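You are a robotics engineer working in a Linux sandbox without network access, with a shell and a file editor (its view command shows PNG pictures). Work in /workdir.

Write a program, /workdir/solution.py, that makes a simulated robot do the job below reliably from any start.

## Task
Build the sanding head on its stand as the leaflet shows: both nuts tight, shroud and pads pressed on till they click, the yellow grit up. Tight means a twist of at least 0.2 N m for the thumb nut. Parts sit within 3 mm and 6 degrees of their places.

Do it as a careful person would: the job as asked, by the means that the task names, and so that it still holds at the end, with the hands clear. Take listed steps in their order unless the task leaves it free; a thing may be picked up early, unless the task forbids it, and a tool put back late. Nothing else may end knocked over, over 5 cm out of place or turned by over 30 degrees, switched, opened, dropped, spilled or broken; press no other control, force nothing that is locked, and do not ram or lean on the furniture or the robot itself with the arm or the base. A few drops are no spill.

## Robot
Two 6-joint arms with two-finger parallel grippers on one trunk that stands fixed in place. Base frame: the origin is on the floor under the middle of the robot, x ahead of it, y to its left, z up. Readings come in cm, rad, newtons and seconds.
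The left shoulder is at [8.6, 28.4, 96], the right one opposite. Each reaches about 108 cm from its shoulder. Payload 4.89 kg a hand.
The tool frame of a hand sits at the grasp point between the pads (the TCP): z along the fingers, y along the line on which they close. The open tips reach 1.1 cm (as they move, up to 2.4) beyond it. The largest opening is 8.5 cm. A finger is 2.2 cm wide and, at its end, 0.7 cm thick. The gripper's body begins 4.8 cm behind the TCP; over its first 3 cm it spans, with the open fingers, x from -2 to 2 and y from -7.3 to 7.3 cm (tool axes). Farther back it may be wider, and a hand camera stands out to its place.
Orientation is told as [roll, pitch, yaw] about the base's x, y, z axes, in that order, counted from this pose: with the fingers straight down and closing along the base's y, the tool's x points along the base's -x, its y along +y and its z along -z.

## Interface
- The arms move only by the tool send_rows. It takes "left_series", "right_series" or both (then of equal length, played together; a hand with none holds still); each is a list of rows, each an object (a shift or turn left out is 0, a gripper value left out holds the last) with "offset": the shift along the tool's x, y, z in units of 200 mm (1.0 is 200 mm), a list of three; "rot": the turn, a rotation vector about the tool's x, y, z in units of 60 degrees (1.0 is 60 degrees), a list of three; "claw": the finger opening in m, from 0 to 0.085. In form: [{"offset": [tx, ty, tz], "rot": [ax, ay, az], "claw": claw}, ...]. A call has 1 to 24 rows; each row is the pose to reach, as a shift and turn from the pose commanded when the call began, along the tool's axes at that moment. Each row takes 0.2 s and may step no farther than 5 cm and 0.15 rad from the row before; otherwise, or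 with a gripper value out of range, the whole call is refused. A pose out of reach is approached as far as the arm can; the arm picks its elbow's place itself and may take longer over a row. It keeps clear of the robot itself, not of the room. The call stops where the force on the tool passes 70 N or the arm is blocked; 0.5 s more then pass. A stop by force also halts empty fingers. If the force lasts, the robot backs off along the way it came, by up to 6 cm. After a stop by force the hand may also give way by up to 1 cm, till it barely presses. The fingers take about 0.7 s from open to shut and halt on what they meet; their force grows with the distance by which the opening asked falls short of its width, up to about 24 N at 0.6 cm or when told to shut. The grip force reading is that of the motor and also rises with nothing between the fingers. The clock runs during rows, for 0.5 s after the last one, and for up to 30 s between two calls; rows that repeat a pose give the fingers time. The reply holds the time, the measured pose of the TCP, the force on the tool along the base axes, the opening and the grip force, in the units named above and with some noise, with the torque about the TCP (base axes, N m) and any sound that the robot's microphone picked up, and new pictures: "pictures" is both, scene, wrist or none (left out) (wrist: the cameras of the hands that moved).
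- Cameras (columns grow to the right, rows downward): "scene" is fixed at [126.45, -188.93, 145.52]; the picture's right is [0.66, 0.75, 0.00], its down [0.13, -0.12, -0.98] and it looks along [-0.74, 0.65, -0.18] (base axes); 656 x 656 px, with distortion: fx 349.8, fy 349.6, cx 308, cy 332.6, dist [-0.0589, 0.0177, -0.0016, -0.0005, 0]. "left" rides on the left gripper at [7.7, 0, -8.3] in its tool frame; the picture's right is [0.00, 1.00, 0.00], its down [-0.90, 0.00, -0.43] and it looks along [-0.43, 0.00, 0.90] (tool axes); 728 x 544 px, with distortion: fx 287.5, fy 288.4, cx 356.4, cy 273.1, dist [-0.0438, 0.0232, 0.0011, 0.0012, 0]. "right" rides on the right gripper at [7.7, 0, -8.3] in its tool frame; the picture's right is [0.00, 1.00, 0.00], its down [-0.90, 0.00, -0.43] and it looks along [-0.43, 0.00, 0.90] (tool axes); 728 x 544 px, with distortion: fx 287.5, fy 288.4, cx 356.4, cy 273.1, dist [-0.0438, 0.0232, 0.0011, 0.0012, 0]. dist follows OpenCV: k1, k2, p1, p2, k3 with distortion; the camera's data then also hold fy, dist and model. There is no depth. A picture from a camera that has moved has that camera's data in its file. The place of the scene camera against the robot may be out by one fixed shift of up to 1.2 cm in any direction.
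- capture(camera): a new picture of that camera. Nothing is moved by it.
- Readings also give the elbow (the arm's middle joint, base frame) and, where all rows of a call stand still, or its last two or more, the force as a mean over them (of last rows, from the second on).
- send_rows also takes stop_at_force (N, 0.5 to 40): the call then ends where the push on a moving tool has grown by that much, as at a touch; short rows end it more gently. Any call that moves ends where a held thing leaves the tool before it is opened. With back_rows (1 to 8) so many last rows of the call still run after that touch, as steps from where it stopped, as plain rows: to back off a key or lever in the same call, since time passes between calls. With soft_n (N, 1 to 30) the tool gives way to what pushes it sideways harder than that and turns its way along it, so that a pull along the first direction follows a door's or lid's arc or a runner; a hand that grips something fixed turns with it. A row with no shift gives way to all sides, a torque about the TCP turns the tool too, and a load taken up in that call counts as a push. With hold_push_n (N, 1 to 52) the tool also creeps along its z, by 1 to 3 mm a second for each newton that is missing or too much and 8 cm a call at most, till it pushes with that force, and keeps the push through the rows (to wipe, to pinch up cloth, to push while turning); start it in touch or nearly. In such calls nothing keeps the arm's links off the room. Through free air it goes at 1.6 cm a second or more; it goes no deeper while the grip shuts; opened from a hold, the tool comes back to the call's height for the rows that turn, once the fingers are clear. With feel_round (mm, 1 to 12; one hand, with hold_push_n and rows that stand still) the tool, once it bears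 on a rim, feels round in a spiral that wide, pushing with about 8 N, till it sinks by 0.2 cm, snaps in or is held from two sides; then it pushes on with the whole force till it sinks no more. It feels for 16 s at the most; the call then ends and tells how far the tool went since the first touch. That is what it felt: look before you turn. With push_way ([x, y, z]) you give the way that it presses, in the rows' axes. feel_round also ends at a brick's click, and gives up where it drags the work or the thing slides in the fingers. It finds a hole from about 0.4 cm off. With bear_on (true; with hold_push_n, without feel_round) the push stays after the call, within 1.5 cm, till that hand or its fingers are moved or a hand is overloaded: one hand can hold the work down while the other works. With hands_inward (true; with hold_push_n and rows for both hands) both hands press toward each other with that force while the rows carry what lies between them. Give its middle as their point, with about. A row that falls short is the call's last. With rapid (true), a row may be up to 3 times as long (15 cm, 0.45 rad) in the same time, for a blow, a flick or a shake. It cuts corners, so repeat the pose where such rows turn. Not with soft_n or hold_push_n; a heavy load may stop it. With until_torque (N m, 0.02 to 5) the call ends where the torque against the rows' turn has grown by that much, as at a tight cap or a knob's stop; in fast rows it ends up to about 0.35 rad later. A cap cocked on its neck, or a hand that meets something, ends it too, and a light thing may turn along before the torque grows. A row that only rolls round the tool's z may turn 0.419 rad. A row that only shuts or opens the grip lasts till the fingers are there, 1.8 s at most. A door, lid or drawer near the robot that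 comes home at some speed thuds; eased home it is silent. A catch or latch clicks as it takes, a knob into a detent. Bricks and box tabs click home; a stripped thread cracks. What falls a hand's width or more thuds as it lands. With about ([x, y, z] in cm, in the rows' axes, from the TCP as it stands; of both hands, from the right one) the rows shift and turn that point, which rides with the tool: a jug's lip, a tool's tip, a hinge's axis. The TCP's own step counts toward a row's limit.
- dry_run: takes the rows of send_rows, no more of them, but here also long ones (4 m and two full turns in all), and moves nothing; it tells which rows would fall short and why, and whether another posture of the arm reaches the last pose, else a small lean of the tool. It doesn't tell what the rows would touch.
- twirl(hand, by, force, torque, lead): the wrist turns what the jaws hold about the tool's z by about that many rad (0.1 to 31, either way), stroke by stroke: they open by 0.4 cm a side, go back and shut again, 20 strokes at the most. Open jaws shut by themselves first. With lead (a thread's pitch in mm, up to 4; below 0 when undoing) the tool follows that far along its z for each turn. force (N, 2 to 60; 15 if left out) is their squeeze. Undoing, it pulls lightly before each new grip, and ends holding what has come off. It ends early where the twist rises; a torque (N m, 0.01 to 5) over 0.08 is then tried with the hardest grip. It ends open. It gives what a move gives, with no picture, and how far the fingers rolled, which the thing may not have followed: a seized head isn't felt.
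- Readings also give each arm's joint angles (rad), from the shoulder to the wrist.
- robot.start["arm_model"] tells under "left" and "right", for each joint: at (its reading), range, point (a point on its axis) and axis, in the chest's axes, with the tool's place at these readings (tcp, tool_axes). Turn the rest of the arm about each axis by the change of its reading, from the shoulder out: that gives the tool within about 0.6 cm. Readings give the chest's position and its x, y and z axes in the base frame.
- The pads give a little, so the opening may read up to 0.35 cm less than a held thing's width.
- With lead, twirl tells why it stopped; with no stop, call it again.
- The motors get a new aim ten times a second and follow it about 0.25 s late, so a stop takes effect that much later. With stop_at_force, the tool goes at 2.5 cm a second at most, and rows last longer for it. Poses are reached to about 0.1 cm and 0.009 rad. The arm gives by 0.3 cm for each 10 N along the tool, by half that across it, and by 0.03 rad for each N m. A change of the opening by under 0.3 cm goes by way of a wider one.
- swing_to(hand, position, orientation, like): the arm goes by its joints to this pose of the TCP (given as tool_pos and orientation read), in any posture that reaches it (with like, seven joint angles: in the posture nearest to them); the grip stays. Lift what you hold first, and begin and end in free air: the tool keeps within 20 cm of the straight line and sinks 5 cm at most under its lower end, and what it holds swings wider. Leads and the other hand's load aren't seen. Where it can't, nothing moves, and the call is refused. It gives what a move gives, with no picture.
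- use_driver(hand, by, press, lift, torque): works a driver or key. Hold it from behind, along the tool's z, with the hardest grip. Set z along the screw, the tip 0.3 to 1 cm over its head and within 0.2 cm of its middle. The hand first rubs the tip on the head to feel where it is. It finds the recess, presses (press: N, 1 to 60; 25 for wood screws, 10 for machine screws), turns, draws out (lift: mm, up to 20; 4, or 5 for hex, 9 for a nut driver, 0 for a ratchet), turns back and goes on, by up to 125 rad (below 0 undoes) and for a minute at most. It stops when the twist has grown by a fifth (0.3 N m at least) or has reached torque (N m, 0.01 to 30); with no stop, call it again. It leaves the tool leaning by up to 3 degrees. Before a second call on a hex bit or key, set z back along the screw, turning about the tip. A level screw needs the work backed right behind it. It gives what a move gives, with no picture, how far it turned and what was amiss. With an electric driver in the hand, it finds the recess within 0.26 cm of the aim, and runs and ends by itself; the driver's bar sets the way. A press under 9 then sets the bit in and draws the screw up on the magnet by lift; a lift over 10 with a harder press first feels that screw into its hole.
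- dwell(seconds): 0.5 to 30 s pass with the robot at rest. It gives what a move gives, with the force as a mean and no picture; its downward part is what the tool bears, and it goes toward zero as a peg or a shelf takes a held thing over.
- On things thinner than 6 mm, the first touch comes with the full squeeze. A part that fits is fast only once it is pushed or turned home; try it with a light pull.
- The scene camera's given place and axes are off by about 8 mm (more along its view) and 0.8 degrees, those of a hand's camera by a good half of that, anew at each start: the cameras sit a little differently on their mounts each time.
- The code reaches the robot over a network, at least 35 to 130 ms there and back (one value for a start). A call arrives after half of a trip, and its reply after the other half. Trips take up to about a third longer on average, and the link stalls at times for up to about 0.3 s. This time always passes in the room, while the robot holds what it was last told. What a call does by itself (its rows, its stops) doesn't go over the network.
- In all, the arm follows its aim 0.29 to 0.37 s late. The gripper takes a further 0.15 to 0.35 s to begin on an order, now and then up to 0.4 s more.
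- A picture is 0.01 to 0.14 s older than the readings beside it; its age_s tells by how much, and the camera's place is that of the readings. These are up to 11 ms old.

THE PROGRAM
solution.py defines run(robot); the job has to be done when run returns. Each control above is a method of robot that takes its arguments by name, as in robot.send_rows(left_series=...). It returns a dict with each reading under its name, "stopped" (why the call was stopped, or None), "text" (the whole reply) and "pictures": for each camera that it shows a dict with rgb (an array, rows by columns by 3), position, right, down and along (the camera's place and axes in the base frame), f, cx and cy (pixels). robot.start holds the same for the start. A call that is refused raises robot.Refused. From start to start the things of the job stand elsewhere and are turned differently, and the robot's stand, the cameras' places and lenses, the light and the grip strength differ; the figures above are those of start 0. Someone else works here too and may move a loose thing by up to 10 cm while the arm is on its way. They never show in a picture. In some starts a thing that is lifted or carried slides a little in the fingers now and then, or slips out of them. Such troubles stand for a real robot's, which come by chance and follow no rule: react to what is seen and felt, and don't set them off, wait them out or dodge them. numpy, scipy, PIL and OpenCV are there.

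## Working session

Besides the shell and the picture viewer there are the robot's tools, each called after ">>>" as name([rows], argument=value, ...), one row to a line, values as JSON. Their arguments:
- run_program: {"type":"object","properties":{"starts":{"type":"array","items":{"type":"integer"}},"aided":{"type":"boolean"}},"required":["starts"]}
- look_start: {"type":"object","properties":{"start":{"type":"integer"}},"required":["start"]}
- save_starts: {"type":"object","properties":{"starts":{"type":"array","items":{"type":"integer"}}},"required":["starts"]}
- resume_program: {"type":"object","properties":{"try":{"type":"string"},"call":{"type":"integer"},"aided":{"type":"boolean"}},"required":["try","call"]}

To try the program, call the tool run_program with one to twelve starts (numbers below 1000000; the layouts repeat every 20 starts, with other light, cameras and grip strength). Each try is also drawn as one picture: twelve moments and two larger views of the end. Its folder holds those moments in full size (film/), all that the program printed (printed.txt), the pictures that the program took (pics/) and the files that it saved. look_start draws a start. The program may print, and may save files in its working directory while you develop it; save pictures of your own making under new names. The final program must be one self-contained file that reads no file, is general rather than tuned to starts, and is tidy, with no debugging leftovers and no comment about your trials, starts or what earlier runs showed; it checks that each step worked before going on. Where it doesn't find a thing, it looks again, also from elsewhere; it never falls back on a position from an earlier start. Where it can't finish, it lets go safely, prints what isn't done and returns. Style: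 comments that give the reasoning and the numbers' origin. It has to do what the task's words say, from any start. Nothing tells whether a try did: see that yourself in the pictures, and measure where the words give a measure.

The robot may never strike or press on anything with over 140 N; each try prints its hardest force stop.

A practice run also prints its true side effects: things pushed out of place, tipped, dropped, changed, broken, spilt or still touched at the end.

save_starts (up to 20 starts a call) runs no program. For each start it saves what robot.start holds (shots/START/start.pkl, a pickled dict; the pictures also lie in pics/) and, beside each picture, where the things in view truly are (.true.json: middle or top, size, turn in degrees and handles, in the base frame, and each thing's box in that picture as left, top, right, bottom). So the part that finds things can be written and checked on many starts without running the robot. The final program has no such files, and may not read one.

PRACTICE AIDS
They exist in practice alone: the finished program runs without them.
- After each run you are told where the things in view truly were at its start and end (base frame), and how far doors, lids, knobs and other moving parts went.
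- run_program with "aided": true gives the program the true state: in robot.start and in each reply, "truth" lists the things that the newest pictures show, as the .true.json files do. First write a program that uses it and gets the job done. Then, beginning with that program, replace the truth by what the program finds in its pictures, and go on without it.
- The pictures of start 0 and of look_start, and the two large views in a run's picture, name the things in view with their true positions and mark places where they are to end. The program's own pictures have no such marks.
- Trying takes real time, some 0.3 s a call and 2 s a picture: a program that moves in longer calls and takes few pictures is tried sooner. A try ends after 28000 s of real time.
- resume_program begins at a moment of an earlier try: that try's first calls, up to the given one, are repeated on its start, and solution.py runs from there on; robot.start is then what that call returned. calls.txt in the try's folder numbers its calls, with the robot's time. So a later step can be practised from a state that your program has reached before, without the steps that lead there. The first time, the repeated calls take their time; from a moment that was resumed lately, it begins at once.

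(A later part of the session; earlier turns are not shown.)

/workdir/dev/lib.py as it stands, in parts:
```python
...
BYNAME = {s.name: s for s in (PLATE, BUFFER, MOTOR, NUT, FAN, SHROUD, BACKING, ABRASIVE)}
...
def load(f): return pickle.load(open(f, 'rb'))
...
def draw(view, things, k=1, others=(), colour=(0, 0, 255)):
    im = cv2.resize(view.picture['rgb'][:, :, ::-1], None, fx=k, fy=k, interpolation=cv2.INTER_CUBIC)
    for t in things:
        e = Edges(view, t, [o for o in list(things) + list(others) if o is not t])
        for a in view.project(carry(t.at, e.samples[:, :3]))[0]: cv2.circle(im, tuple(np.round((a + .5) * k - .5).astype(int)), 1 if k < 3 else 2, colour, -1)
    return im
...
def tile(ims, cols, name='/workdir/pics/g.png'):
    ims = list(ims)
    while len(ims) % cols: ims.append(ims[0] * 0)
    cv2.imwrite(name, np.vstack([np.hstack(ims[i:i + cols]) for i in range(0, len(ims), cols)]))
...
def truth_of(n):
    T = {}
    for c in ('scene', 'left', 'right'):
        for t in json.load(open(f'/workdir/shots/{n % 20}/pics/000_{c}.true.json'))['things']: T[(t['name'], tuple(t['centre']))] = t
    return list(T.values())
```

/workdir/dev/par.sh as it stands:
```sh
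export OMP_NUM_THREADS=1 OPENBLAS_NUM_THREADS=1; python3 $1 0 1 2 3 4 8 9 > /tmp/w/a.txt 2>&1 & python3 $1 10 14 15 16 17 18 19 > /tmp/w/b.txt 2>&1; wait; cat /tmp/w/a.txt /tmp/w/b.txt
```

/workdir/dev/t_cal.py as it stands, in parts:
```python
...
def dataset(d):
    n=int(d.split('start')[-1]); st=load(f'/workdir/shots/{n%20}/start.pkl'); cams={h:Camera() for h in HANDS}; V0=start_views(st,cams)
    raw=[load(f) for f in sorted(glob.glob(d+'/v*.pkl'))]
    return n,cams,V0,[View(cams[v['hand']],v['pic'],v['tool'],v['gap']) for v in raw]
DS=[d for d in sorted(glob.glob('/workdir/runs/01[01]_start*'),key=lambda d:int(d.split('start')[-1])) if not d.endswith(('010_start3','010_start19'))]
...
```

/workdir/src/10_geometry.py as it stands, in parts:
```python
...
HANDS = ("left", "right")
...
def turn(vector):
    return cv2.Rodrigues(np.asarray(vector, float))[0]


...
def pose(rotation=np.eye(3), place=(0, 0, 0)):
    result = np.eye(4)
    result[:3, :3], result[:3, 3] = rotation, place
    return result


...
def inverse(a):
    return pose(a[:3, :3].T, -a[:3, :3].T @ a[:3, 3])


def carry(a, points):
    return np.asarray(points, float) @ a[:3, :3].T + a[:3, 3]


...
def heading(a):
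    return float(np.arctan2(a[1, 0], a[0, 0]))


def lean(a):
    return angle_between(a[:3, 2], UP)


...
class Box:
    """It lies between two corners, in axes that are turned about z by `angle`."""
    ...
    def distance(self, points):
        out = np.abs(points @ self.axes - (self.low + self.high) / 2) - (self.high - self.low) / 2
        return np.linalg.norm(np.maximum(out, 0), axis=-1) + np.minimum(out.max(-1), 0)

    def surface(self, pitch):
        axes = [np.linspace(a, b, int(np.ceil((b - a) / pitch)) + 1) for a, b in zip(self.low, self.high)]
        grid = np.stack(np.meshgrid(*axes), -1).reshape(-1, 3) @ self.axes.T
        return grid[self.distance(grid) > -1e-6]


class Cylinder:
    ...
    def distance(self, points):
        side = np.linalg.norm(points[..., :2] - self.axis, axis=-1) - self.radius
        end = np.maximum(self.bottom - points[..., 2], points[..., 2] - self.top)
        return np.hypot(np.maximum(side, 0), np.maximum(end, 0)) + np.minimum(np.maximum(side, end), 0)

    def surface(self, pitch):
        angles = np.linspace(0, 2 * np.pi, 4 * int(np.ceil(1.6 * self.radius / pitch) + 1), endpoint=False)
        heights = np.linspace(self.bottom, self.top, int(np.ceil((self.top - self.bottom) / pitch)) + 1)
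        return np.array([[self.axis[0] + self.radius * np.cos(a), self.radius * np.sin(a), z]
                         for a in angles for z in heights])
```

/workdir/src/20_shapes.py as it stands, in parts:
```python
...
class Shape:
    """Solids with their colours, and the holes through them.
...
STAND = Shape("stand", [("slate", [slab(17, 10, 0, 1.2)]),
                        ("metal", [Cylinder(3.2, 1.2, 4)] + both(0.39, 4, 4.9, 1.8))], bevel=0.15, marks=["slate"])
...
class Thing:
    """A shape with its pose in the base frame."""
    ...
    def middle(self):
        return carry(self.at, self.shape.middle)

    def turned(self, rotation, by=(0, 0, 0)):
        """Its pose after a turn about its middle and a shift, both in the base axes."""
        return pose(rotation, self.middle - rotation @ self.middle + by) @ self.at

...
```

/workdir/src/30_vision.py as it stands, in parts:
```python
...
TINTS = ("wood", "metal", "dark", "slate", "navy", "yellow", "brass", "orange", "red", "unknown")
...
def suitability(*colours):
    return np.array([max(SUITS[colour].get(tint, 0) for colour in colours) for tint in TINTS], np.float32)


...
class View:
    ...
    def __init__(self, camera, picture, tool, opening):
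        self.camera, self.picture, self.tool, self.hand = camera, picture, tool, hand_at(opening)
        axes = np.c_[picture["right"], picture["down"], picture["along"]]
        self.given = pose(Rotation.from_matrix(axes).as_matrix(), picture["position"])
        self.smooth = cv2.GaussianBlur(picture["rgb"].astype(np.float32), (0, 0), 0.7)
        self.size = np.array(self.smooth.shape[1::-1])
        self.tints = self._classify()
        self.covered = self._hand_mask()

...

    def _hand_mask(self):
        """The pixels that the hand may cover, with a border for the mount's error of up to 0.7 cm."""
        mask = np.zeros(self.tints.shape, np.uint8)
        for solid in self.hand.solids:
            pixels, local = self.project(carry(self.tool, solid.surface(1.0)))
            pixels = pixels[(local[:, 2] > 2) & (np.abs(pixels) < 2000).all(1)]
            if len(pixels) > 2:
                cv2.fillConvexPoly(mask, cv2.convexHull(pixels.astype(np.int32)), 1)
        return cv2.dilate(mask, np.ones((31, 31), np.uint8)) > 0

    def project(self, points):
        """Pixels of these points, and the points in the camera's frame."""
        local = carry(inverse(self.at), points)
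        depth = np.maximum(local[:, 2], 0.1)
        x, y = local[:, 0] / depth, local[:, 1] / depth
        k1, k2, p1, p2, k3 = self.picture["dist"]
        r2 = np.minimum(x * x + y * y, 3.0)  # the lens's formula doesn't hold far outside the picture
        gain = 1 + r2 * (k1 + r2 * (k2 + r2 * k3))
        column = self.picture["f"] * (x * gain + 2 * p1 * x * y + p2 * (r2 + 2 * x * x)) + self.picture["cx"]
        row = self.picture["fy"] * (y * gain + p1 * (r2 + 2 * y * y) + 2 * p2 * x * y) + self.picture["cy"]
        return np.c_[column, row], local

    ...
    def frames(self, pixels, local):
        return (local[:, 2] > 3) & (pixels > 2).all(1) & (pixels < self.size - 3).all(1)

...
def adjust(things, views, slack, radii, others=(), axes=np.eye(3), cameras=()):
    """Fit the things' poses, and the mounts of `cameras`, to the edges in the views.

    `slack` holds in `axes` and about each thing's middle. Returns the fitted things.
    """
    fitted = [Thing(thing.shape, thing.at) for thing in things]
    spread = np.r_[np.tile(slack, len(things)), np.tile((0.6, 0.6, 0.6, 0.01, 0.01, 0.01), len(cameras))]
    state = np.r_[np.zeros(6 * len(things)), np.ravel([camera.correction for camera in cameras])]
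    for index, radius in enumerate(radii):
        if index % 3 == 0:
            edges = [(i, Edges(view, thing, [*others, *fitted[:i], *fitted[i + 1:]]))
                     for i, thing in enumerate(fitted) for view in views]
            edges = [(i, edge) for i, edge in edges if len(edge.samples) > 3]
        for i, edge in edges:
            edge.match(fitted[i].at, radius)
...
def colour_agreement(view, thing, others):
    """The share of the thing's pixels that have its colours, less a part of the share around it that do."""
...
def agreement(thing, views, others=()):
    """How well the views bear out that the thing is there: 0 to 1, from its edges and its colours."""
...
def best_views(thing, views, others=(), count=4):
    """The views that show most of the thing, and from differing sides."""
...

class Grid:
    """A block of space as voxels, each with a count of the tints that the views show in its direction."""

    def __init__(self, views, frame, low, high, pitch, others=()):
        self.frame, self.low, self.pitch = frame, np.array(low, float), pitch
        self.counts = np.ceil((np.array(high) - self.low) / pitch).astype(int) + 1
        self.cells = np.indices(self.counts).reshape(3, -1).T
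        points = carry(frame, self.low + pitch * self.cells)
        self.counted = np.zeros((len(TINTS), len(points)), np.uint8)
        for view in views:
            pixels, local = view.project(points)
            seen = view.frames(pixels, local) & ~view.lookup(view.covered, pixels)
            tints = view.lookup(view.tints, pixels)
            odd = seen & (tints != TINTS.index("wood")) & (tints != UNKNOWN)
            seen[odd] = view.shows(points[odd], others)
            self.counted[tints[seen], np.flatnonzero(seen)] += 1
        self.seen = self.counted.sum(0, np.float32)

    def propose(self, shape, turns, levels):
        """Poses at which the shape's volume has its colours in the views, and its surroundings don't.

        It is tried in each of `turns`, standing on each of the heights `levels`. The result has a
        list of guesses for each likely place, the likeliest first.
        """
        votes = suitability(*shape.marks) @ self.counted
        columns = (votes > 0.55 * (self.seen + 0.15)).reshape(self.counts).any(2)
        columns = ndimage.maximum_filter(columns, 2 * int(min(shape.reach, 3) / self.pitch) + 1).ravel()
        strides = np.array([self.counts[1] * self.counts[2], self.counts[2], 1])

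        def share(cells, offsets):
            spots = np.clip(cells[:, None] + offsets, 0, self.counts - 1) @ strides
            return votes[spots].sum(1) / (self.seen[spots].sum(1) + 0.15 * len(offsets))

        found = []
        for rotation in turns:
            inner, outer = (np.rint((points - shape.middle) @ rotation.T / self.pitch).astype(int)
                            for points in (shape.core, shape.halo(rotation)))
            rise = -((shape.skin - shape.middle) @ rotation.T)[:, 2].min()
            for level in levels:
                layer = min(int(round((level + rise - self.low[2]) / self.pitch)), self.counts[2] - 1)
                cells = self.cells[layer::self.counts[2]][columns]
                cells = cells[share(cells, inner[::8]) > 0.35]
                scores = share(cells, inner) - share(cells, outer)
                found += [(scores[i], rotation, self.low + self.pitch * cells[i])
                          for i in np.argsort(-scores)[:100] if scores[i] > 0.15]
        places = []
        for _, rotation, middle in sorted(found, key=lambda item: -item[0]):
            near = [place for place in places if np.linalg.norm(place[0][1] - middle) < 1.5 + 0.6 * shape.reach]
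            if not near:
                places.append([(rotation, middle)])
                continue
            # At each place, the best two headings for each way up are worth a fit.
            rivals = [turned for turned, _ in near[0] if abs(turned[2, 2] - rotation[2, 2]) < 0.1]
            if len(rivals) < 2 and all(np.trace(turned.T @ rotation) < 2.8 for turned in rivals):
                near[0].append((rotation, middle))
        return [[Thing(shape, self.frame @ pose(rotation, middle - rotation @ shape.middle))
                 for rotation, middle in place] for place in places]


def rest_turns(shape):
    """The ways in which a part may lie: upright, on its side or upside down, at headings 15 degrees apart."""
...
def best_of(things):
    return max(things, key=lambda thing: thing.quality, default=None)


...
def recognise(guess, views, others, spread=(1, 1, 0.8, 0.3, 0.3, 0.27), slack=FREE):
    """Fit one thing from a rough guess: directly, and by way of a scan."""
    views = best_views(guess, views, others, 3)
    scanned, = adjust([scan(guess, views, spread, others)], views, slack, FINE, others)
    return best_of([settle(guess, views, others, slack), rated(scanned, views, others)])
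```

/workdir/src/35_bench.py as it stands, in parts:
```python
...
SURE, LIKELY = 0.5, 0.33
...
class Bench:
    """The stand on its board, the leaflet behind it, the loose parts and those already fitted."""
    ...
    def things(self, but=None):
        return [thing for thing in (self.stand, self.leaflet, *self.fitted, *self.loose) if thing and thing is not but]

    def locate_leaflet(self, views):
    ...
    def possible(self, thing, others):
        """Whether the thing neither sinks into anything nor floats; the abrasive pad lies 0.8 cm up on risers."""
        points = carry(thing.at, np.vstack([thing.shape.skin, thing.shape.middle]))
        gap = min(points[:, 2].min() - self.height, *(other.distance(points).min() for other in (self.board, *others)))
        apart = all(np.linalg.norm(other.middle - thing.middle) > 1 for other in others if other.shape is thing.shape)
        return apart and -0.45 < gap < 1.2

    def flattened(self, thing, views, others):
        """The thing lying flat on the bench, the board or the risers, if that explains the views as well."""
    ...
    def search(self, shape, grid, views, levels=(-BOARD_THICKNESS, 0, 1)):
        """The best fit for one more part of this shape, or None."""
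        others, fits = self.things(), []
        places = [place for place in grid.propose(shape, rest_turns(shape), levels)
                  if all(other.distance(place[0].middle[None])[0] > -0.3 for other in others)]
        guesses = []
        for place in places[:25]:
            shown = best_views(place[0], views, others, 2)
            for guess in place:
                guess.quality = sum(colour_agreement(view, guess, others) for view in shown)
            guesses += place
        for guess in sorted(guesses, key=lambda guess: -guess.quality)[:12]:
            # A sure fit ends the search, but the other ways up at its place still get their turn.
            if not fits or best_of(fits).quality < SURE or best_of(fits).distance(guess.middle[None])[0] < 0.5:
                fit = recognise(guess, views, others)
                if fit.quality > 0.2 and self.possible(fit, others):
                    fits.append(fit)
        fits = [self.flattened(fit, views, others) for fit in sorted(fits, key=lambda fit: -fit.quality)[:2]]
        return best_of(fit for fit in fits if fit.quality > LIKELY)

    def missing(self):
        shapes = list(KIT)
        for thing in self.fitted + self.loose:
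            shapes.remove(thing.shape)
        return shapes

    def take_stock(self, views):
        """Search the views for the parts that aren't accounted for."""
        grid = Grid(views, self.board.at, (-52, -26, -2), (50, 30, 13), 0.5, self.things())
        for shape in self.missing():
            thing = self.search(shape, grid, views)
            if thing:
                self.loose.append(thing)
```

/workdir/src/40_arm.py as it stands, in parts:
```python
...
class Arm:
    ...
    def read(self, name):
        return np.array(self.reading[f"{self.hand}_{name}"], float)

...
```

```bash
cd /workdir; cat > dev/t_one.py <<'EOF'
__name__='x'; exec(open('/workdir/dev/t_cal.py').read())
ims=[]; shape=globals()[sys.argv[1]]; sel=[int(a) for a in sys.argv[2:]]
for d in DS:
    if sel and int(d.split('start')[-1]) not in sel: continue
    n,cams,V0,V=dataset(d); at,cor=load(f'/tmp/w/cal{n}.pkl'); t0=time.time()
    for h in HANDS: cams[h].correction=cor[h]
    V=V+V0; TR=truth_of(n); B=Bench(Thing(STAND,at)); B.locate_leaflet(V)
    t=[t for t in TR if t['name']==shape.name][0]
    grid = Grid(V, B.board.at, (-52, -26, -2), (50, 30, 13), 0.5, B.things())
    B.loose=[Thing(BYNAME[a],b) for a,b in load(f'/tmp/w/parts{n}.pkl') if a!=shape.name]; O=B.things()
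    places=[p for p in grid.propose(shape, rest_turns(shape), (-1.2,0,1)) if all(o.distance(p[0].middle[None])[0] > -0.3 for o in O)]
    print(n,carry(inverse(at),t['centre']),t['tilt'],t['yaw'],len(places))
    for k,p in enumerate(places[:25]):
        e=np.linalg.norm(p[0].middle-t['centre']); sh=best_views(p[0],V,O,2); ca=[sum(colour_agreement(v,g,O) for v in sh) for g in p]
        if e<3 or max(ca)>1: print('  place',k,'off %.1f'%e,carry(inverse(at),p[0].middle),np.array(ca))
        if e<3:
            for g in p:
                f=recognise(g,V,O); print('     guess tilt %.0f yaw %.0f e %.1f -> tilt %.0f yaw %.0f e %.1f q %.2f'%(np.degrees(lean(g.at)),np.degrees(heading(g.at)),np.linalg.norm(g.middle-t['centre']),np.degrees(lean(f.at)),np.degrees(heading(f.at)),np.linalg.norm(f.middle-t['centre']),f.quality),B.possible(f,O))
EOF
export OMP_NUM_THREADS=1; python3 dev/t_one.py FAN 0 2 > /tmp/w/a.txt & python3 dev/t_one.py BACKING 3; wait; cat /tmp/w/a.txt
```

```text
3 [23.031 -0.157  0.764] 0 136.0 14
  place 0 off 0.6 [22.5  0.   1. ] [1.062 1.863 1.513 0.901 0.855 1.17 ]
     guess tilt 180 yaw -45 e 0.6 -> tilt 179 yaw -44 e 0.0 q 0.55 True
     guess tilt 0 yaw -45 e 0.3 -> tilt 14 yaw -43 e 0.1 q 0.71 False
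     guess tilt 0 yaw 120 e 0.3 -> tilt 14 yaw 137 e 0.1 q 0.71 False
     guess tilt 180 yaw 120 e 0.6 -> tilt 179 yaw 136 e 0.1 q 0.53 True
     guess tilt 90 yaw 135 e 2.1 -> tilt 93 yaw 135 e 3.2 q 0.16 True
     guess tilt 90 yaw -75 e 2.4 -> tilt 52 yaw -47 e 1.1 q 0.41 False
  place 1 off 49.1 [-26.   2.   1.] [0.191 0.347 0.444 0.234 1.187 1.027]
  place 2 off 47.6 [-24.   7.   2.] [1.161 0.74  0.618 1.072 0.577 0.647]
0 [11.858 10.748  0.667] 0 -11.0 42
  place 0 off 0.4 [12.  10.5  1. ] [1.119 1.162 1.651 1.315 1.32  1.283]
     guess tilt 45 yaw 135 e 0.4 -> tilt 57 yaw 117 e 0.3 q 0.36 False
     guess tilt 45 yaw 165 e 0.4 -> tilt 10 yaw 165 e 0.2 q 0.61 False
     guess tilt 0 yaw -45 e 0.3 -> tilt 0 yaw -41 e 0.0 q 0.74 True
     guess tilt 180 yaw -45 e 0.3 -> tilt 179 yaw -42 e 0.1 q 0.47 True
     guess tilt 90 yaw -60 e 0.9 -> tilt 88 yaw -60 e 0.8 q 0.36 False
     guess tilt 90 yaw -90 e 0.9 -> tilt 112 yaw -88 e 0.1 q 0.34 False
  place 1 off 27.5 [-14.    1.5   2. ] [1.697 1.697 1.643 1.774 1.738 1.752]
  place 2 off 9.1 [14.5 19.5  1. ] [1.501 1.631 1.374 1.388 1.59  1.422]
  place 3 off 35.8 [-18.  -9.   2.] [1.687 1.654 1.722 0.517 1.576 1.642]
  place 4 off 35.4 [-22.  21.   1.] [1.468 1.435 1.445 1.461 1.614 1.464]
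  place 5 off 11.6 [15.5 21.5  3. ] [1.371 1.31  1.454 1.518]
  place 6 off 16.0 [17.5 25.5  3.5] [1.417 1.278 1.356]
  place 7 off 32.7 [-16.5  -5.5   2. ] [1.743 1.749 1.742 1.801 1.651 1.836]
  place 8 off 37.2 [-23.   23.5   3. ] [1.523 1.399 1.445 1.42 ]
  place 9 off 29.5 [-15.   -1.5   2. ] [1.793 1.83  1.795 1.7   1.662 1.804]
  place 10 off 19.9 [17. 30.  1.] [1.471 1.398 1.323 1.199 1.434]
  place 12 off 16.5 [-1.5 20.5  1. ] [1.606 1.518 1.197 1.175 1.55 ]
  place 14 off 13.6 [ 1.5 19.5  2. ] [1.39  1.16  1.353 1.525]
  place 15 off 12.2 [17.5  0.   2. ] [1.321 1.335 1.23  1.071]
  place 16 off 14.5 [21.5  0.   2. ] [1.267 1.214 1.37 ]
  place 19 off 7.3 [13.5 17.5  3. ] [1.094 1.363 1.053 1.255]
  place 20 off 16.6 [-2.5  2.5  1. ] [0.932 1.156 1.403]
  place 21 off 25.3 [-11.5  20.5   2. ] [1.553]
  place 23 off 39.8 [-24.  28.   1.] [1.649 1.668]
  place 24 off 33.7 [-15.   -9.5   3. ] [0.593 0.539 1.431 1.255]
2 [  7.322 -17.126  -0.534] 0 150.0 37
  place 0 off 49.1 [-26.5  18.5   1. ] [1.7   1.525 1.392 1.162 1.51  1.664]
  place 1 off 34.2 [-19.    4.5   2. ] [1.547 1.774 1.685 1.501 0.468 1.657]
  place 2 off 37.8 [11.  20.5  1. ] [1.463 1.113 1.586 1.322 1.328 1.483]
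  place 3 off 0.4 [  7.5 -17.5  -0.5] [1.172 1.313 0.951 1.003 0.985 1.018]
     guess tilt 180 yaw -45 e 0.4 -> tilt 177 yaw -60 e 0.2 q 0.40 True
     guess tilt 0 yaw -45 e 0.4 -> tilt 2 yaw -29 e 0.2 q 0.57 True
     guess tilt 45 yaw 165 e 1.6 -> tilt 27 yaw 179 e 0.8 q 0.33 True
     guess tilt 45 yaw -45 e 1.8 -> tilt 30 yaw -56 e 0.3 q 0.36 False
     guess tilt 90 yaw -15 e 1.8 -> tilt 109 yaw -11 e 0.4 q 0.29 False
     guess tilt 90 yaw 150 e 1.8 -> tilt 100 yaw 160 e 0.4 q 0.25 False
  place 4 off 32.9 [-20.   1.   2.] [1.764 1.88  1.789 1.901 1.798 1.604]
  place 5 off 46.5 [12.5 29.   2. ] [0.874 0.272 0.912 1.174 1.303 0.302]
  place 6 off 31.5 [-21.   -3.5   2. ] [1.801 1.691 1.714 1.817 1.685 1.679]
  place 7 off 43.7 [13.  26.   3.5] [1.032 1.03  1.248 1.203 1.482]
  place 8 off 37.5 [-2.5 19.   2. ] [1.482 1.317 1.988]
  place 9 off 35.4 [ 9.5 18.   3. ] [1.253 1.242 1.381 1.228]
  place 10 off 31.5 [-17.    2.5   3. ] [0.967 1.008 0.871 1.067]
  place 12 off 28.8 [ 4.5 11.5  1. ] [1.288 1.315 1.234 1.146]
  place 13 off 29.2 [-20.   -7.5   3. ] [1.118 1.732 1.239 1.426]
  place 16 off 43.6 [-32.5   0.5   1. ] [1.047 1.196 0.883 0.98 ]
  place 17 off 46.0 [-23.5  17.    1. ] [1.407 1.617 1.513 1.546]
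  place 19 off 37.4 [-5.5 18.   1. ] [1.293 1.577]
  place 21 off 41.5 [-15.5  17.5   1. ] [1.308 1.182]
  place 23 off 30.2 [-2.  11.5  2. ] [1.257 1.281 1.254 1.3  ]
  place 24 off 39.4 [-11.5  17.5   1. ] [1.187]
```

```bash
cd /workdir; python3 - <<'EOF'
p='src/30_vision.py'; s=open(p).read()
a=s.index('    def _hand_mask'); b=s.index('    def project')
s=s[:a]+'''    def mask(self, things, border):
        """The pixels that these things cover, and `border` more all round."""
        mask = np.zeros(self.tints.shape, np.uint8)
        for thing in things:
            for solid in thing.shape.hull:
                pixels, local = self.project(carry(thing.at, solid.surface(2 * thing.shape.pitch)))
                pixels = pixels[(local[:, 2] > 2) & (np.abs(pixels) < 2000).all(1)]
                if len(pixels) > 2:
                    cv2.fillConvexPoly(mask, cv2.convexHull(pixels.astype(np.int32)), 1)
        return cv2.dilate(mask, np.ones((2 * border + 1, 2 * border + 1), np.uint8)) > 0

'''+s[b:]
s=s.replace("self.covered = self._hand_mask()","self.covered = self.mask([Thing(self.hand, tool)], 15)  # the camera's mount may be off by 0.7 cm")
a=s.index('class Grid:'); b=s.index('        columns = (votes')
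s=s[:a]+'''class Grid:
    """A block of space as voxels, each with the pixel at which each view would show it."""

    def __init__(self, views, frame, low, high, pitch):
        self.views, self.frame, self.low, self.pitch = views, frame, np.array(low, float), pitch
        self.counts = np.ceil((np.array(high) - self.low) / pitch).astype(int) + 1
        self.cells = np.indices(self.counts).reshape(3, -1).T
        points, self.pixels = carry(frame, self.low + pitch * self.cells), []
        for view in views:
            pixels, local = view.project(points)
            self.pixels.append(np.where(view.frames(pixels, local), np.rint(pixels) @ (1, view.size[0]), 0).astype(np.int32))

    def poll(self, colours, others):
        """For each voxel, how many views show one of the colours there, and how many have a say.

        Pixels that the hand or a known thing accounts for have none.
        """
        votes, seen = np.zeros((2, len(self.cells)), np.float32)
        for view, pixels in zip(self.views, self.pixels):
            free = (~view.covered & (~view.mask(others, 2) | (view.tints == TINTS.index("wood")))).ravel()
            free[0] = False  # stands for all that is outside the picture
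            votes += (suitability(*colours)[view.tints].ravel() * free)[pixels]
            seen += free[pixels]
        return votes, seen

    def propose(self, shape, turns, levels, others=()):
        """Poses at which the shape's volume has its colours in the views, and its surroundings don't.

        It is tried in each of `turns`, standing on each of the heights `levels`. The result has a
        list of guesses for each likely place, the likeliest first.
        """
        votes, seen = self.poll(shape.marks, others)
'''+s[b:]
s=s.replace("0.55 * (self.seen + 0.15)","0.55 * (seen + 0.15)").replace("(self.seen[spots].sum(1)","(seen[spots].sum(1)")
open(p,'w').write(s)
p='src/35_bench.py'; s=open(p).read()
s=s.replace("grid.propose(shape, rest_turns(shape), levels)","grid.propose(shape, rest_turns(shape), levels, others)")
s=s.replace("0.5, self.things())","0.5)")
a=s.index("                if fit.quality > 0.2 and self.possible"); b=s.index('    def missing')
s=s[:a]+'''                if fit.quality > 0.25:
                    fits.append(self.flattened(fit, views, others))
                fits = [fit for fit in fits if fit.quality > LIKELY and self.possible(fit, others)]
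        return best_of(fits)

'''+s[b:]
s=s.replace("for place in places[:25]:","for place in places[:16]:")
open(p,'w').write(s)
EOF
sed -i 's/, 0.5, B.things())/, 0.5)/; s/grid.propose(shape, rest_turns(shape), (-1.2,0,1))/grid.propose(shape, rest_turns(shape), (-1.2,0,1), O)/' dev/t_one.py
time bash dev/par.sh dev/t_parts.py
```

```text
0 leaf59 [[0.5, 0.6, -0.4]] abr78 shr60 buf82 buf81 nut53 nut35 mot65 pla66 bac88 fan73   30s
1 leaf53 [[0.4, 0.4, -0.3]] abr88 shr58 buf77 buf81 nut53 nut48 mot56 pla63 bac80 fan63   29s
2 leaf59 [[0.4, 0.6, -0.2]] abr87 shr56 buf79 buf83 nut73 nut68 mot69 pla72 bac90 fan37 BAD e46.8 t51/0   33s
3 leaf48 [[0.4, 0.4, 0.3]] abr81 shr54 buf75 buf60 nut73 nut69 mot69 pla63 bac79 fan67   29s
4 leaf58 [[0.7, 0.5, 0.1]] abr85 shr73 buf84 buf76 nut59 nut58 mot74 pla57 bac87 fan72   28s
8 leaf53 [[0.4, 0.2, -0.1]] abr82 shr71 buf83 buf79 nut57 nut35 mot70 pla49 bac81 fan62   29s
9 leaf48 [[0.4, 0.2, -0.2]] abr83 shr57 buf71 buf57 BAD e0.2 t84/90 nut53 nut46 mot70 pla69 bac82 fan74   29s
10 leaf43 [[0.3, 0.4, -1.3]] abr86 shr45 buf66 BAD e0.3 t0/0 buf76 BAD e0.4 t0/0 nut65 nut69 mot59 pla64 bac78 fan34 BAD e41.5 t82/0   36s
14 leaf42 [[0.7, 0.3, 0.3]] abr81 shr49 buf77 buf81 nut54 nut50 mot68 pla65 bac85 fan35 BAD e55.8 t63/0   33s
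15 leaf61 [[0.3, 0.6, -0.2]] abr80 shr71 buf82 buf80 nut74 nut52 mot67 pla65 bac85 fan47 BAD e54.2 t97/26   32s
16 leaf51 [[0.8, 0.4, -0.4]] abr75 shr60 buf73 buf80 nut75 nut41 BAD e0.2 t64/56 mot63 pla70 bac85 fan36 BAD e39.4 t56/0   32s
17 leaf40 [[0.6, 0.6, 0.1]] abr77 shr71 buf75 buf68 nut61 nut56 mot49 pla64 bac81 fan74   29s
18 leaf57 [[0.7, 0.5, -0.6]] abr89 shr54 buf78 buf75 nut58 nut46 mot57 pla66 bac84 fan60   29s
19 leaf56 [] abr86 shr53 buf82 buf71 nut70 nut66 mot67 pla79 bac77  MISSING fan 26s
real	3m40.021s
user	7m5.528s
sys	0m3.274s
```

```bash
cd /workdir; export OMP_NUM_THREADS=1; python3 dev/t_one.py FAN 2 10 14 > /tmp/w/a.txt & python3 dev/t_one.py FAN 15 19; wait; cat /tmp/w/a.txt
```

```text
15 [29.824 -9.777  0.511] 26 140.0 49
  place 0 off 0.6 [ 29.5 -10.    1. ] [1.464 1.498 1.381 1.152 1.448 1.214]
     guess tilt 45 yaw 75 e 0.6 -> tilt 26 yaw 77 e 0.1 q 0.79 True
     guess tilt 45 yaw 45 e 0.6 -> tilt 26 yaw 49 e 0.1 q 0.79 True
     guess tilt 0 yaw -45 e 1.1 -> tilt 25 yaw -40 e 0.1 q 0.79 True
     guess tilt 180 yaw -45 e 0.3 -> tilt 160 yaw -44 e 0.5 q 0.34 True
     guess tilt 90 yaw -105 e 1.2 -> tilt 114 yaw -114 e 0.7 q 0.44 False
     guess tilt 90 yaw -150 e 0.6 -> tilt 118 yaw -157 e 0.5 q 0.43 False
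  place 1 off 3.6 [ 27.5 -11.    3. ] [0.634 1.006 0.614 0.983 0.303 0.186]
  place 2 off 50.9 [-11.   20.5   3.5] [1.785 1.677 1.759 1.449 1.774 1.321]
  place 3 off 48.5 [-8.  20.5  2.5] [1.724 1.528 1.726 1.533 1.118 1.498]
  place 4 off 50.2 [-19.  -21.5   1. ] [1.173 1.086 0.713 0.773 1.043 0.866]
  place 5 off 51.5 [-12.5  19.5   1. ] [1.699 1.627 1.772 1.23  1.439]
  place 6 off 53.5 [-22.5 -21.    2. ] [0.897 0.359 0.57  0.54  0.49  1.024]
  place 7 off 61.3 [-30.5 -20.5   3. ] [0.565 0.342 1.098 0.589]
  place 8 off 56.5 [-25.5 -21.    2. ] [0.903 0.457 1.157 0.5   0.35  0.912]
  place 11 off 45.0 [-3. 21.  1.] [1.37  1.362 1.35  1.39 ]
  place 12 off 42.3 [ 1.5 21.5  3.5] [1.784 1.618 1.731]
  place 13 off 54.7 [-16.  20.   1.] [1.599 1.442 1.679 1.27 ]
  place 14 off 61.6 [-30.5   2.5   3.5] [1.098 1.159]
  place 15 off 34.4 [18.  22.5  1. ] [1.47  1.447 1.527 1.287 1.307]
  place 17 off 59.4 [-28.5 -21.   -0.5] [ 0.267  1.508  1.031 -0.735]
  place 18 off 46.2 [-15. -21.   1.] [0.78  1.117 0.707 0.742 0.912 0.716]
  place 22 off 53.1 [-14.   20.    3.5] [1.674 1.692]
  place 23 off 2.8 [28.5 -7.5 -0.5] [0.484]
     guess tilt 180 yaw -45 e 2.8 -> tilt 156 yaw -50 e 1.4 q 0.23 False
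19 [ 23.667 -16.754  -0.54 ] 0 151.0 36
  place 0 off 0.4 [ 24.  -17.   -0.5] [1.187 1.189 1.22  1.143 0.994 0.994]
     guess tilt 180 yaw -90 e 0.4 -> tilt 179 yaw -84 e 0.3 q 0.40 True
     guess tilt 45 yaw 90 e 1.7 -> tilt 35 yaw 91 e 0.7 q 0.23 False
     guess tilt 0 yaw -90 e 0.3 -> tilt 1 yaw -89 e 0.3 q 0.57 True
     guess tilt 45 yaw 30 e 1.7 -> tilt 56 yaw 20 e 0.7 q 0.28 False
     guess tilt 90 yaw -105 e 1.8 -> tilt 75 yaw -105 e 0.4 q 0.24 False
     guess tilt 90 yaw 75 e 2.4 -> tilt 92 yaw 62 e 1.8 q 0.17 True
  place 1 off 38.7 [15.5 21.   1. ] [1.196 1.158 1.338 1.357 1.306 1.283]
  place 2 off 2.7 [ 21.5 -16.5   1. ] [0.991 0.986 1.1   1.022 0.83  0.938]
     guess tilt 45 yaw -30 e 2.7 -> tilt 52 yaw -45 e 1.5 q 0.21 True
     guess tilt 45 yaw 60 e 3.0 -> tilt 46 yaw 40 e 1.5 q 0.22 True
     guess tilt 180 yaw -90 e 2.7 -> tilt 158 yaw -110 e 2.0 q 0.17 True
     guess tilt 0 yaw -90 e 3.0 -> tilt 7 yaw -89 e 1.1 q 0.28 True
     guess tilt 90 yaw -90 e 3.5 -> tilt 89 yaw -72 e 2.6 q 0.20 True
     guess tilt 90 yaw 90 e 2.8 -> tilt 91 yaw 94 e 1.1 q 0.17 False
  place 3 off 41.0 [17.  23.5  3. ] [1.251 1.11  1.141 1.01  1.341 1.138]
  place 5 off 40.9 [ 8. 21.  1.] [0.733 0.706 0.645 0.844 0.983 1.032]
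  place 6 off 38.1 [10.5 19.   1. ] [1.249 1.018 0.768 0.898 0.847 0.756]
  place 7 off 43.1 [18.5 26.   2. ] [0.994 0.961 1.266 1.225 0.765]
  place 11 off 50.9 [-27.  -21.5   1. ] [1.014 0.239 0.255 0.845]
  place 12 off 40.2 [17.5 23.  -0.5] [0.976 1.051]
  place 13 off 46.9 [-23.  -21.5   1. ] [1.23  0.458 0.744 0.609 0.597]
  place 14 off 43.0 [-19.  -21.5   1. ] [1.325 0.837 0.615 0.563]
  place 15 off 53.9 [-30.  -21.5   1. ] [0.833 1.264 0.667]
  place 23 off 10.8 [ 14. -20.   3.] [1.02  0.672 0.243]
  place 24 off 19.8 [  4.5 -20.    3. ] [1.056 0.315 0.744 0.273]
2 [  7.322 -17.126  -0.534] 0 150.0 40
  place 0 off 0.4 [  7.5 -17.5  -0.5] [1.172 1.313 0.951 1.003 0.985 1.018]
     guess tilt 180 yaw -45 e 0.4 -> tilt 177 yaw -60 e 0.2 q 0.40 True
     guess tilt 0 yaw -45 e 0.4 -> tilt 2 yaw -29 e 0.2 q 0.57 True
     guess tilt 45 yaw 165 e 1.6 -> tilt 27 yaw 179 e 0.8 q 0.33 True
     guess tilt 45 yaw -45 e 1.8 -> tilt 30 yaw -56 e 0.3 q 0.36 False
     guess tilt 90 yaw -15 e 1.8 -> tilt 109 yaw -11 e 0.4 q 0.29 False
     guess tilt 90 yaw 150 e 1.8 -> tilt 100 yaw 160 e 0.4 q 0.25 False
  place 1 off 49.9 [-27.  19.   1.] [1.675 1.504 1.636 1.689 1.581]
  place 3 off 46.8 [-24.5  17.    3.5] [1.436 1.542 1.61  1.429]
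  place 4 off 37.3 [11. 20.  1.] [1.322 1.155 1.454 1.433]
  place 10 off 36.1 [-28.5 -21.5   1. ] [0.94  1.262 0.225 0.482 0.544 0.926]
  place 11 off 31.7 [-24.  -21.5   1. ] [0.865 0.414 0.751 0.177 1.05  0.896]
  place 13 off 3.8 [  7.5 -18.5   3. ] [1.187 1.158 1.09  0.818 0.505]
10 [20.656 21.867 -0.558] 0 64.0 41
  place 0 off 0.4 [20.5 21.5 -0.5] [1.454 1.59  1.233 1.118 1.    1.242]
     guess tilt 0 yaw -45 e 0.4 -> tilt 3 yaw -56 e 0.2 q 0.69 True
     guess tilt 180 yaw -45 e 0.4 -> tilt 156 yaw -59 e 0.2 q 0.46 False
     guess tilt 45 yaw 135 e 2.2 -> tilt 42 yaw 150 e 0.6 q 0.35 False
     guess tilt 45 yaw 75 e 2.7 -> tilt 38 yaw 89 e 1.3 q 0.37 False
     guess tilt 90 yaw -150 e 2.7 -> tilt 118 yaw -139 e 1.2 q 0.30 False
     guess tilt 90 yaw 75 e 2.2 -> tilt 67 yaw 86 e 1.1 q 0.43 False
  place 1 off 45.2 [-24.5  20.5   1. ] [1.603 1.598 1.584 1.55  1.383 1.477]
  place 2 off 3.5 [19.  19.5  1.5] [1.023 1.047 0.774 0.94  0.951 0.684]
  place 3 off 42.9 [-22.   19.5   3.5] [1.575 1.456 1.326 1.371]
  place 4 off 34.8 [-14.   20.5   2. ] [1.589 1.465 1.655 1.452 1.489 1.456]
  place 5 off 39.8 [-19.   19.5   2.5] [1.053 1.243 1.303 1.28  1.09  1.306]
  place 6 off 32.4 [-11.5  21.    3.5] [1.758 1.096 1.547 1.582]
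  place 7 off 57.8 [-17.5 -21.5   1. ] [1.094 0.97  0.611 1.025 0.772 0.873]
  place 9 off 69.5 [-34. -21.   2.] [1.166 0.888 1.156 1.111 0.259 0.373]
  place 10 off 59.8 [-20.5 -21.5   1. ] [1.071 1.163 0.611 0.704 0.653 1.038]
  place 12 off 28.2 [-7.5 22.   1. ] [1.46  1.535 1.561 1.409]
  place 14 off 42.2 [-21.5  21.    0.5] [1.293]
  place 15 off 74.0 [-38.5 -22.5   1. ] [1.1   1.09  1.102 1.087 1.105]
  place 16 off 64.9 [-28. -21.   2.] [0.293 0.255 0.296 0.254 0.423 1.282]
  place 17 off 52.0 [ -8.  -21.5   1. ] [-0.409  1.298  0.971  0.74   0.66   0.601]
  place 18 off 62.3 [-24.5 -21.    2. ] [0.572 0.316 0.306 1.014 0.602]
  place 22 off 37.7 [-17.   21.5   1. ] [1.33  1.35  1.734]
14 [32.825  4.526 -0.547] 0 -34.0 43
  place 0 off 0.2 [33.   4.5 -0.5] [1.363 1.119 0.856 0.966 0.858 0.906]
     guess tilt 180 yaw -45 e 0.2 -> tilt 176 yaw -33 e 0.1 q 0.46 True
     guess tilt 0 yaw -45 e 1.7 -> tilt 0 yaw -64 e 0.2 q 0.69 True
     guess tilt 45 yaw 75 e 2.8 -> tilt 50 yaw 75 e 1.4 q 0.38 False
     guess tilt 45 yaw 105 e 2.1 -> tilt 54 yaw 102 e 0.8 q 0.37 False
     guess tilt 90 yaw -90 e 2.1 -> tilt 116 yaw -93 e 0.9 q 0.31 False
     guess tilt 90 yaw -60 e 2.3 -> tilt 113 yaw -51 e 0.8 q 0.34 False
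  place 2 off 61.1 [-24.  27.   1.] [1.489 1.525 1.505 1.564 1.511]
  place 5 off 58.6 [-22.   25.    2.5] [1.462 1.503 1.519 1.471 1.553]
  place 6 off 30.1 [17. 30.  2.] [1.302 1.355 1.263 1.354 0.985 1.477]
  place 10 off 54.9 [-15.5 -21.5   1. ] [1.011 0.992 1.052 0.942 1.07  0.792]
  place 11 off 60.2 [-22.5  28.    3.5] [1.584 1.523 1.37 ]
  place 12 off 62.5 [-24.  -21.5   1. ] [0.82  0.881 0.293 0.342 1.042 0.879]
  place 13 off 65.3 [-27.  -21.5   1. ] [1.066 0.24  0.245 1.16  0.538]
```

View /workdir/pics/g10.png

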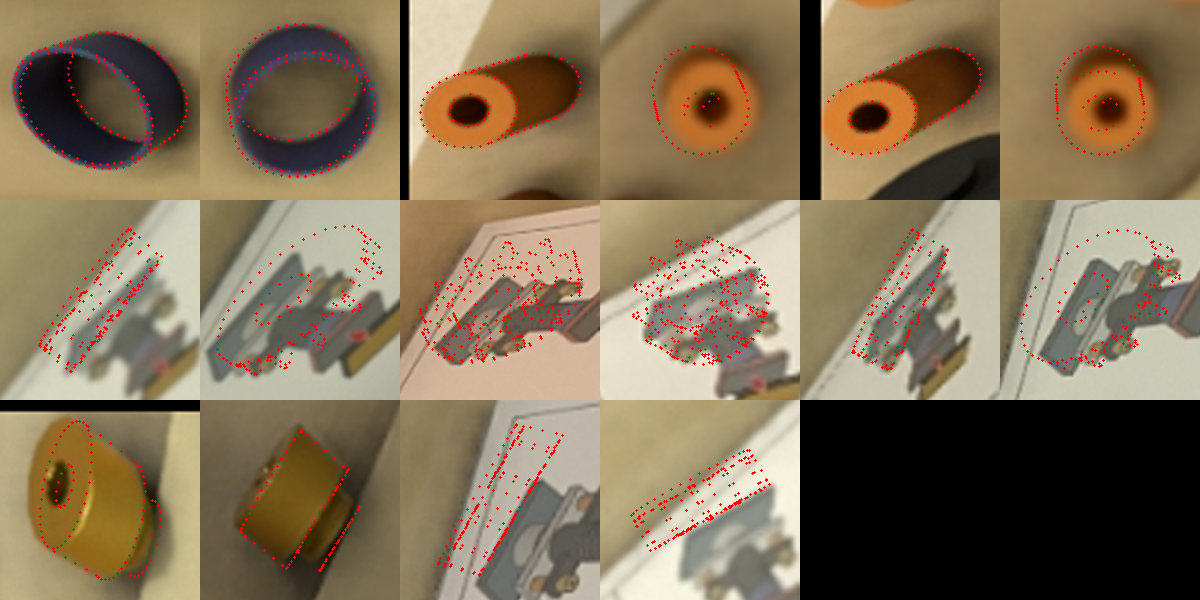

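```bash
cd /workdir; python3 - <<'EOF'
p='src/30_vision.py'; s=open(p).read()
s=s.replace('''        for _, rotation, middle in sorted(found, key=lambda item: -item[0]):
            near = [place for place in places if np.linalg.norm(place[0][1] - middle) < 1.5 + 0.6 * shape.reach]
            if not near:
                places.append([(rotation, middle)])
                continue
            # At each place, the best two headings for each way up are worth a fit.
            rivals = [turned for turned, _ in near[0] if abs(turned[2, 2] - rotation[2, 2]) < 0.1]
            if len(rivals) < 2 and all(np.trace(turned.T @ rotation) < 2.8 for turned in rivals):
                near[0].append((rotation, middle))
        return [[Thing(shape, self.frame @ pose(rotation, middle - rotation @ shape.middle))
                 for rotation, middle in place] for place in places]''','''        for score, rotation, middle in sorted(found, key=lambda item: -item[0]):
            near = [place for place in places if np.linalg.norm(place[0][2] - middle) < 1.5 + 0.6 * shape.reach]
            if not near:
                places.append([(score, rotation, middle)])
                continue
            # At each place, the best two headings for each way up are worth a fit.
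            rivals = [turned for _, turned, _ in near[0] if abs(turned[2, 2] - rotation[2, 2]) < 0.1]
            if len(rivals) < 2 and all(np.trace(turned.T @ rotation) < 2.8 for turned in rivals):
                near[0].append((score, rotation, middle))
        return [[Thing(shape, self.frame @ pose(rotation, middle - rotation @ shape.middle), score)
                 for score, rotation, middle in place] for place in places]''')
s=s.replace("np.r_[np.tile(slack, len(things)), np.tile(","np.r_[np.broadcast_to(slack, (len(things), 6)).ravel(),\n                   np.tile(")
s=s.replace("~view.mask(others, 2)","~view.mask(others, 3)")
open(p,'w').write(s)
p='src/35_bench.py'; s=open(p).read()
s=s.replace("guess.quality = sum(colour_agreement(view, guess, others) for view in shown)","guess.quality *= sum(colour_agreement(view, guess, others) for view in shown)")
open(p,'w').write(s)
EOF
cat > /tmp/w/f.py <<'EOF'
__name__='x'; exec(open('/workdir/dev/t_cal.py').read())
ims=[]
for d in DS:
    n=int(d.split('start')[-1])
    if n not in (2,15): continue
    n,cams,V0,V=dataset(d); at,cor=load(f'/tmp/w/cal{n}.pkl')
    for h in HANDS: cams[h].correction=cor[h]
    B=Bench(Thing(STAND,at)); B.locate_leaflet(V+V0)
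    for v in best_views(B.leaflet,V+V0)[:2]:
        im=draw(v,[B.leaflet]); m=v.mask([B.leaflet],3); im[m]=im[m]*.8; ims.append(im)
tile(ims,2)
EOF
python3 /tmp/w/f.py
```

```text
(no output)
```

View /workdir/pics/g.png

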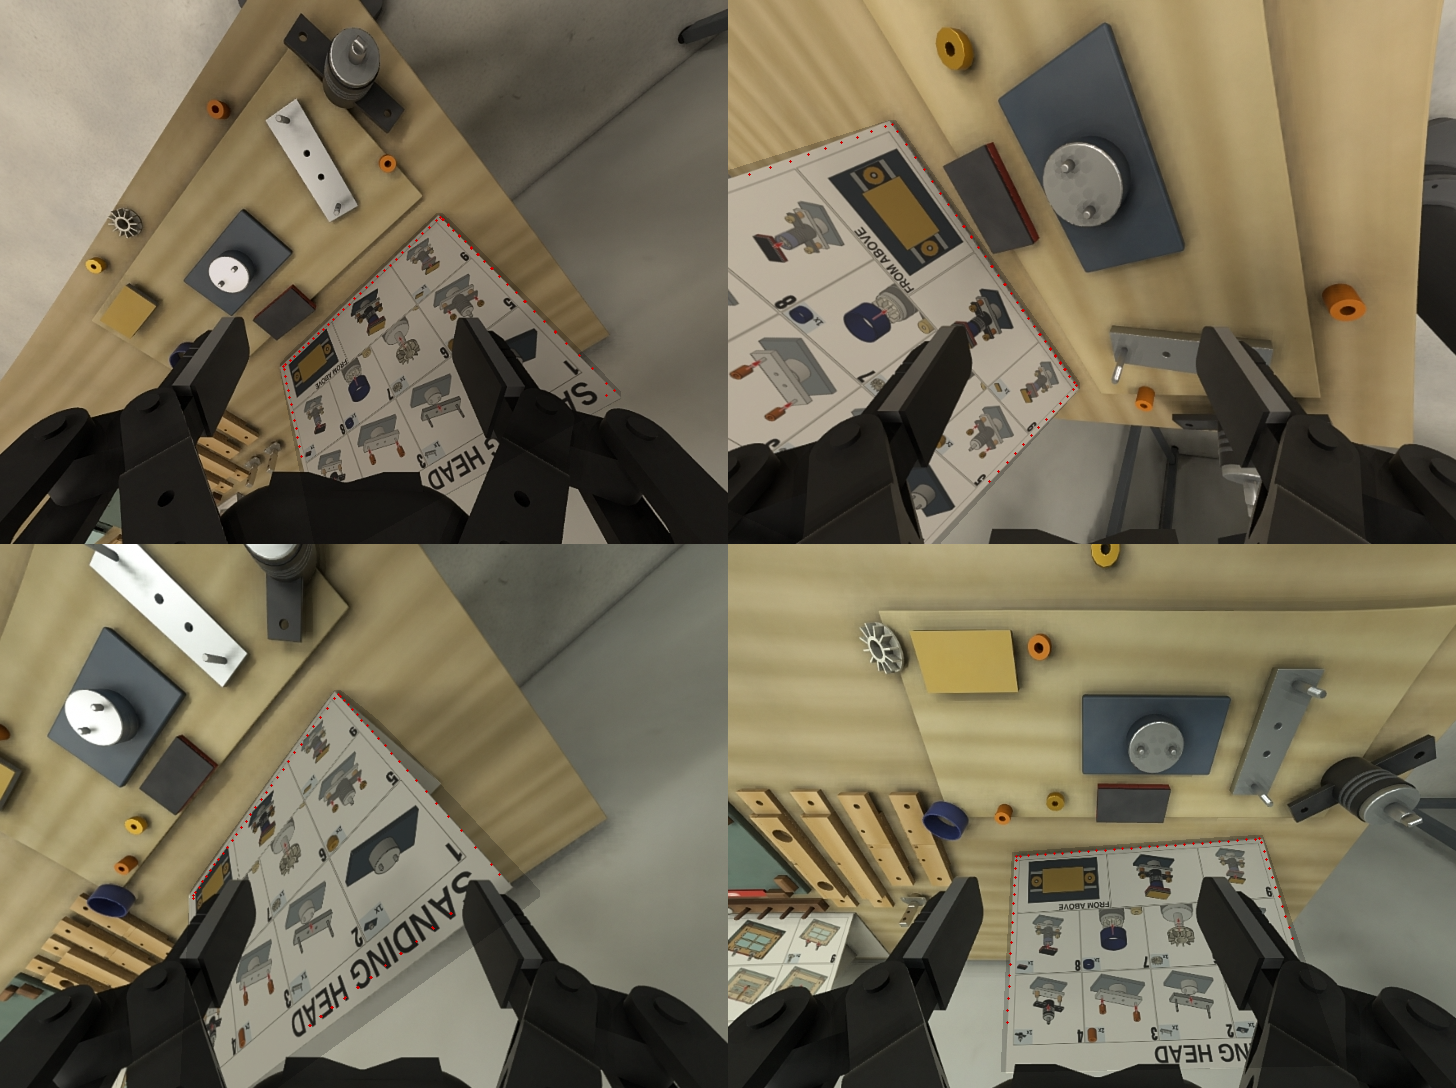

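```bash
cd /workdir; cat > /tmp/w/f.py <<'EOF'
__name__='x'; exec(open('/workdir/dev/t_cal.py').read())
ims=[]
for d in DS:
    n=int(d.split('start')[-1])
    if n not in (2,15,9): continue
    n,cams,V0,V=dataset(d); at,cor=load(f'/tmp/w/cal{n}.pkl'); V=V+V0
    for h in HANDS: cams[h].correction=cor[h]
    B=Bench(Thing(STAND,at)); B.locate_leaflet(V); print(n,[t for t in truth_of(n) if t['name']=='leaflet'][0])
    res=[]
    for w in (20.5,21,21.5):
        for L in (27,28,29,30,31,32):
          for le in (0,.12):
            s=Shape('l',[("paper", [Box((-w, 0, -0.1), (w, L, 0))])],pitch=1.5)
            f,=adjust([Thing(s,B.leaflet.at@pose(turn([le,0,0])))],V,FREE,(14,12,10,8,6,4,3,2,2)); res.append((round(agreement(f,V),3),w,L,round(np.degrees(lean(f.at)),1),f.at[:3,3].round(2),carry(f.at,[0,L,0]).round(2)))
    for r in sorted(res,key=lambda r:-r[0])[:4]: print('  ',r)
EOF
OMP_NUM_THREADS=1 python3 /tmp/w/f.py
```

```text
2 {'name': 'leaflet', 'centre': [79.8, 20.2, 87.3], 'size': [42.0, 19.3, 26.5], 'yaw': -42.0, 'tilt': 0, 'foot_top_z': [74.0, 100.5], 'box': [526, 214, 753, 570]}
   (np.float64(0.671), 21, 29, np.float64(60.3), array([73.27, 13.05, 74.6 ]), array([82.9 , 23.68, 99.8 ]))
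   (np.float64(0.671), 21, 29, np.float64(60.4), array([73.27, 13.05, 74.6 ]), array([82.9 , 23.68, 99.8 ]))
   (np.float64(0.67), 21, 28, np.float64(60.3), array([73.27, 13.05, 74.6 ]), array([82.57, 23.32, 98.93]))
   (np.float64(0.67), 21, 28, np.float64(60.3), array([73.27, 13.05, 74.6 ]), array([82.57, 23.32, 98.93]))
9 {'name': 'leaflet', 'centre': [91.4, 24.8, 87.3], 'size': [42.0, 19.3, 26.5], 'yaw': -51.0, 'tilt': 0, 'foot_top_z': [74.0, 100.5], 'box': [516, 264, 753, 570]}
   (np.float64(0.708), 21, 30, np.float64(60.0), array([83.87, 18.76, 74.65]), array([ 95.58,  28.11, 100.65]))
   (np.float64(0.708), 21, 30, np.float64(60.0), array([83.87, 18.76, 74.65]), array([ 95.58,  28.11, 100.65]))
   (np.float64(0.708), 21, 31, np.float64(60.0), array([83.86, 18.76, 74.66]), array([ 95.99,  28.44, 101.5 ]))
   (np.float64(0.708), 21, 31, np.float64(60.0), array([83.86, 18.76, 74.66]), array([ 95.99,  28.44, 101.49]))
15 {'name': 'leaflet', 'centre': [82.3, 27.2, 87.3], 'size': [42.0, 19.3, 26.5], 'yaw': -39.0, 'tilt': 0, 'foot_top_z': [74.0, 100.5], 'box': [561, 298, 753, 570]}
   (np.float64(0.708), 21, 27, np.float64(60.1), array([76.14, 19.86, 74.57]), array([84.68, 30.27, 97.97]))
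   (np.float64(0.708), 21, 27, np.float64(60.1), array([76.14, 19.86, 74.57]), array([84.68, 30.27, 97.98]))
   (np.float64(0.708), 21, 30, np.float64(60.0), array([76.14, 19.86, 74.57]), array([ 85.64,  31.44, 100.56]))
   (np.float64(0.708), 21, 31, np.float64(60.1), array([76.14, 19.86, 74.57]), array([ 85.95,  31.81, 101.44]))
```

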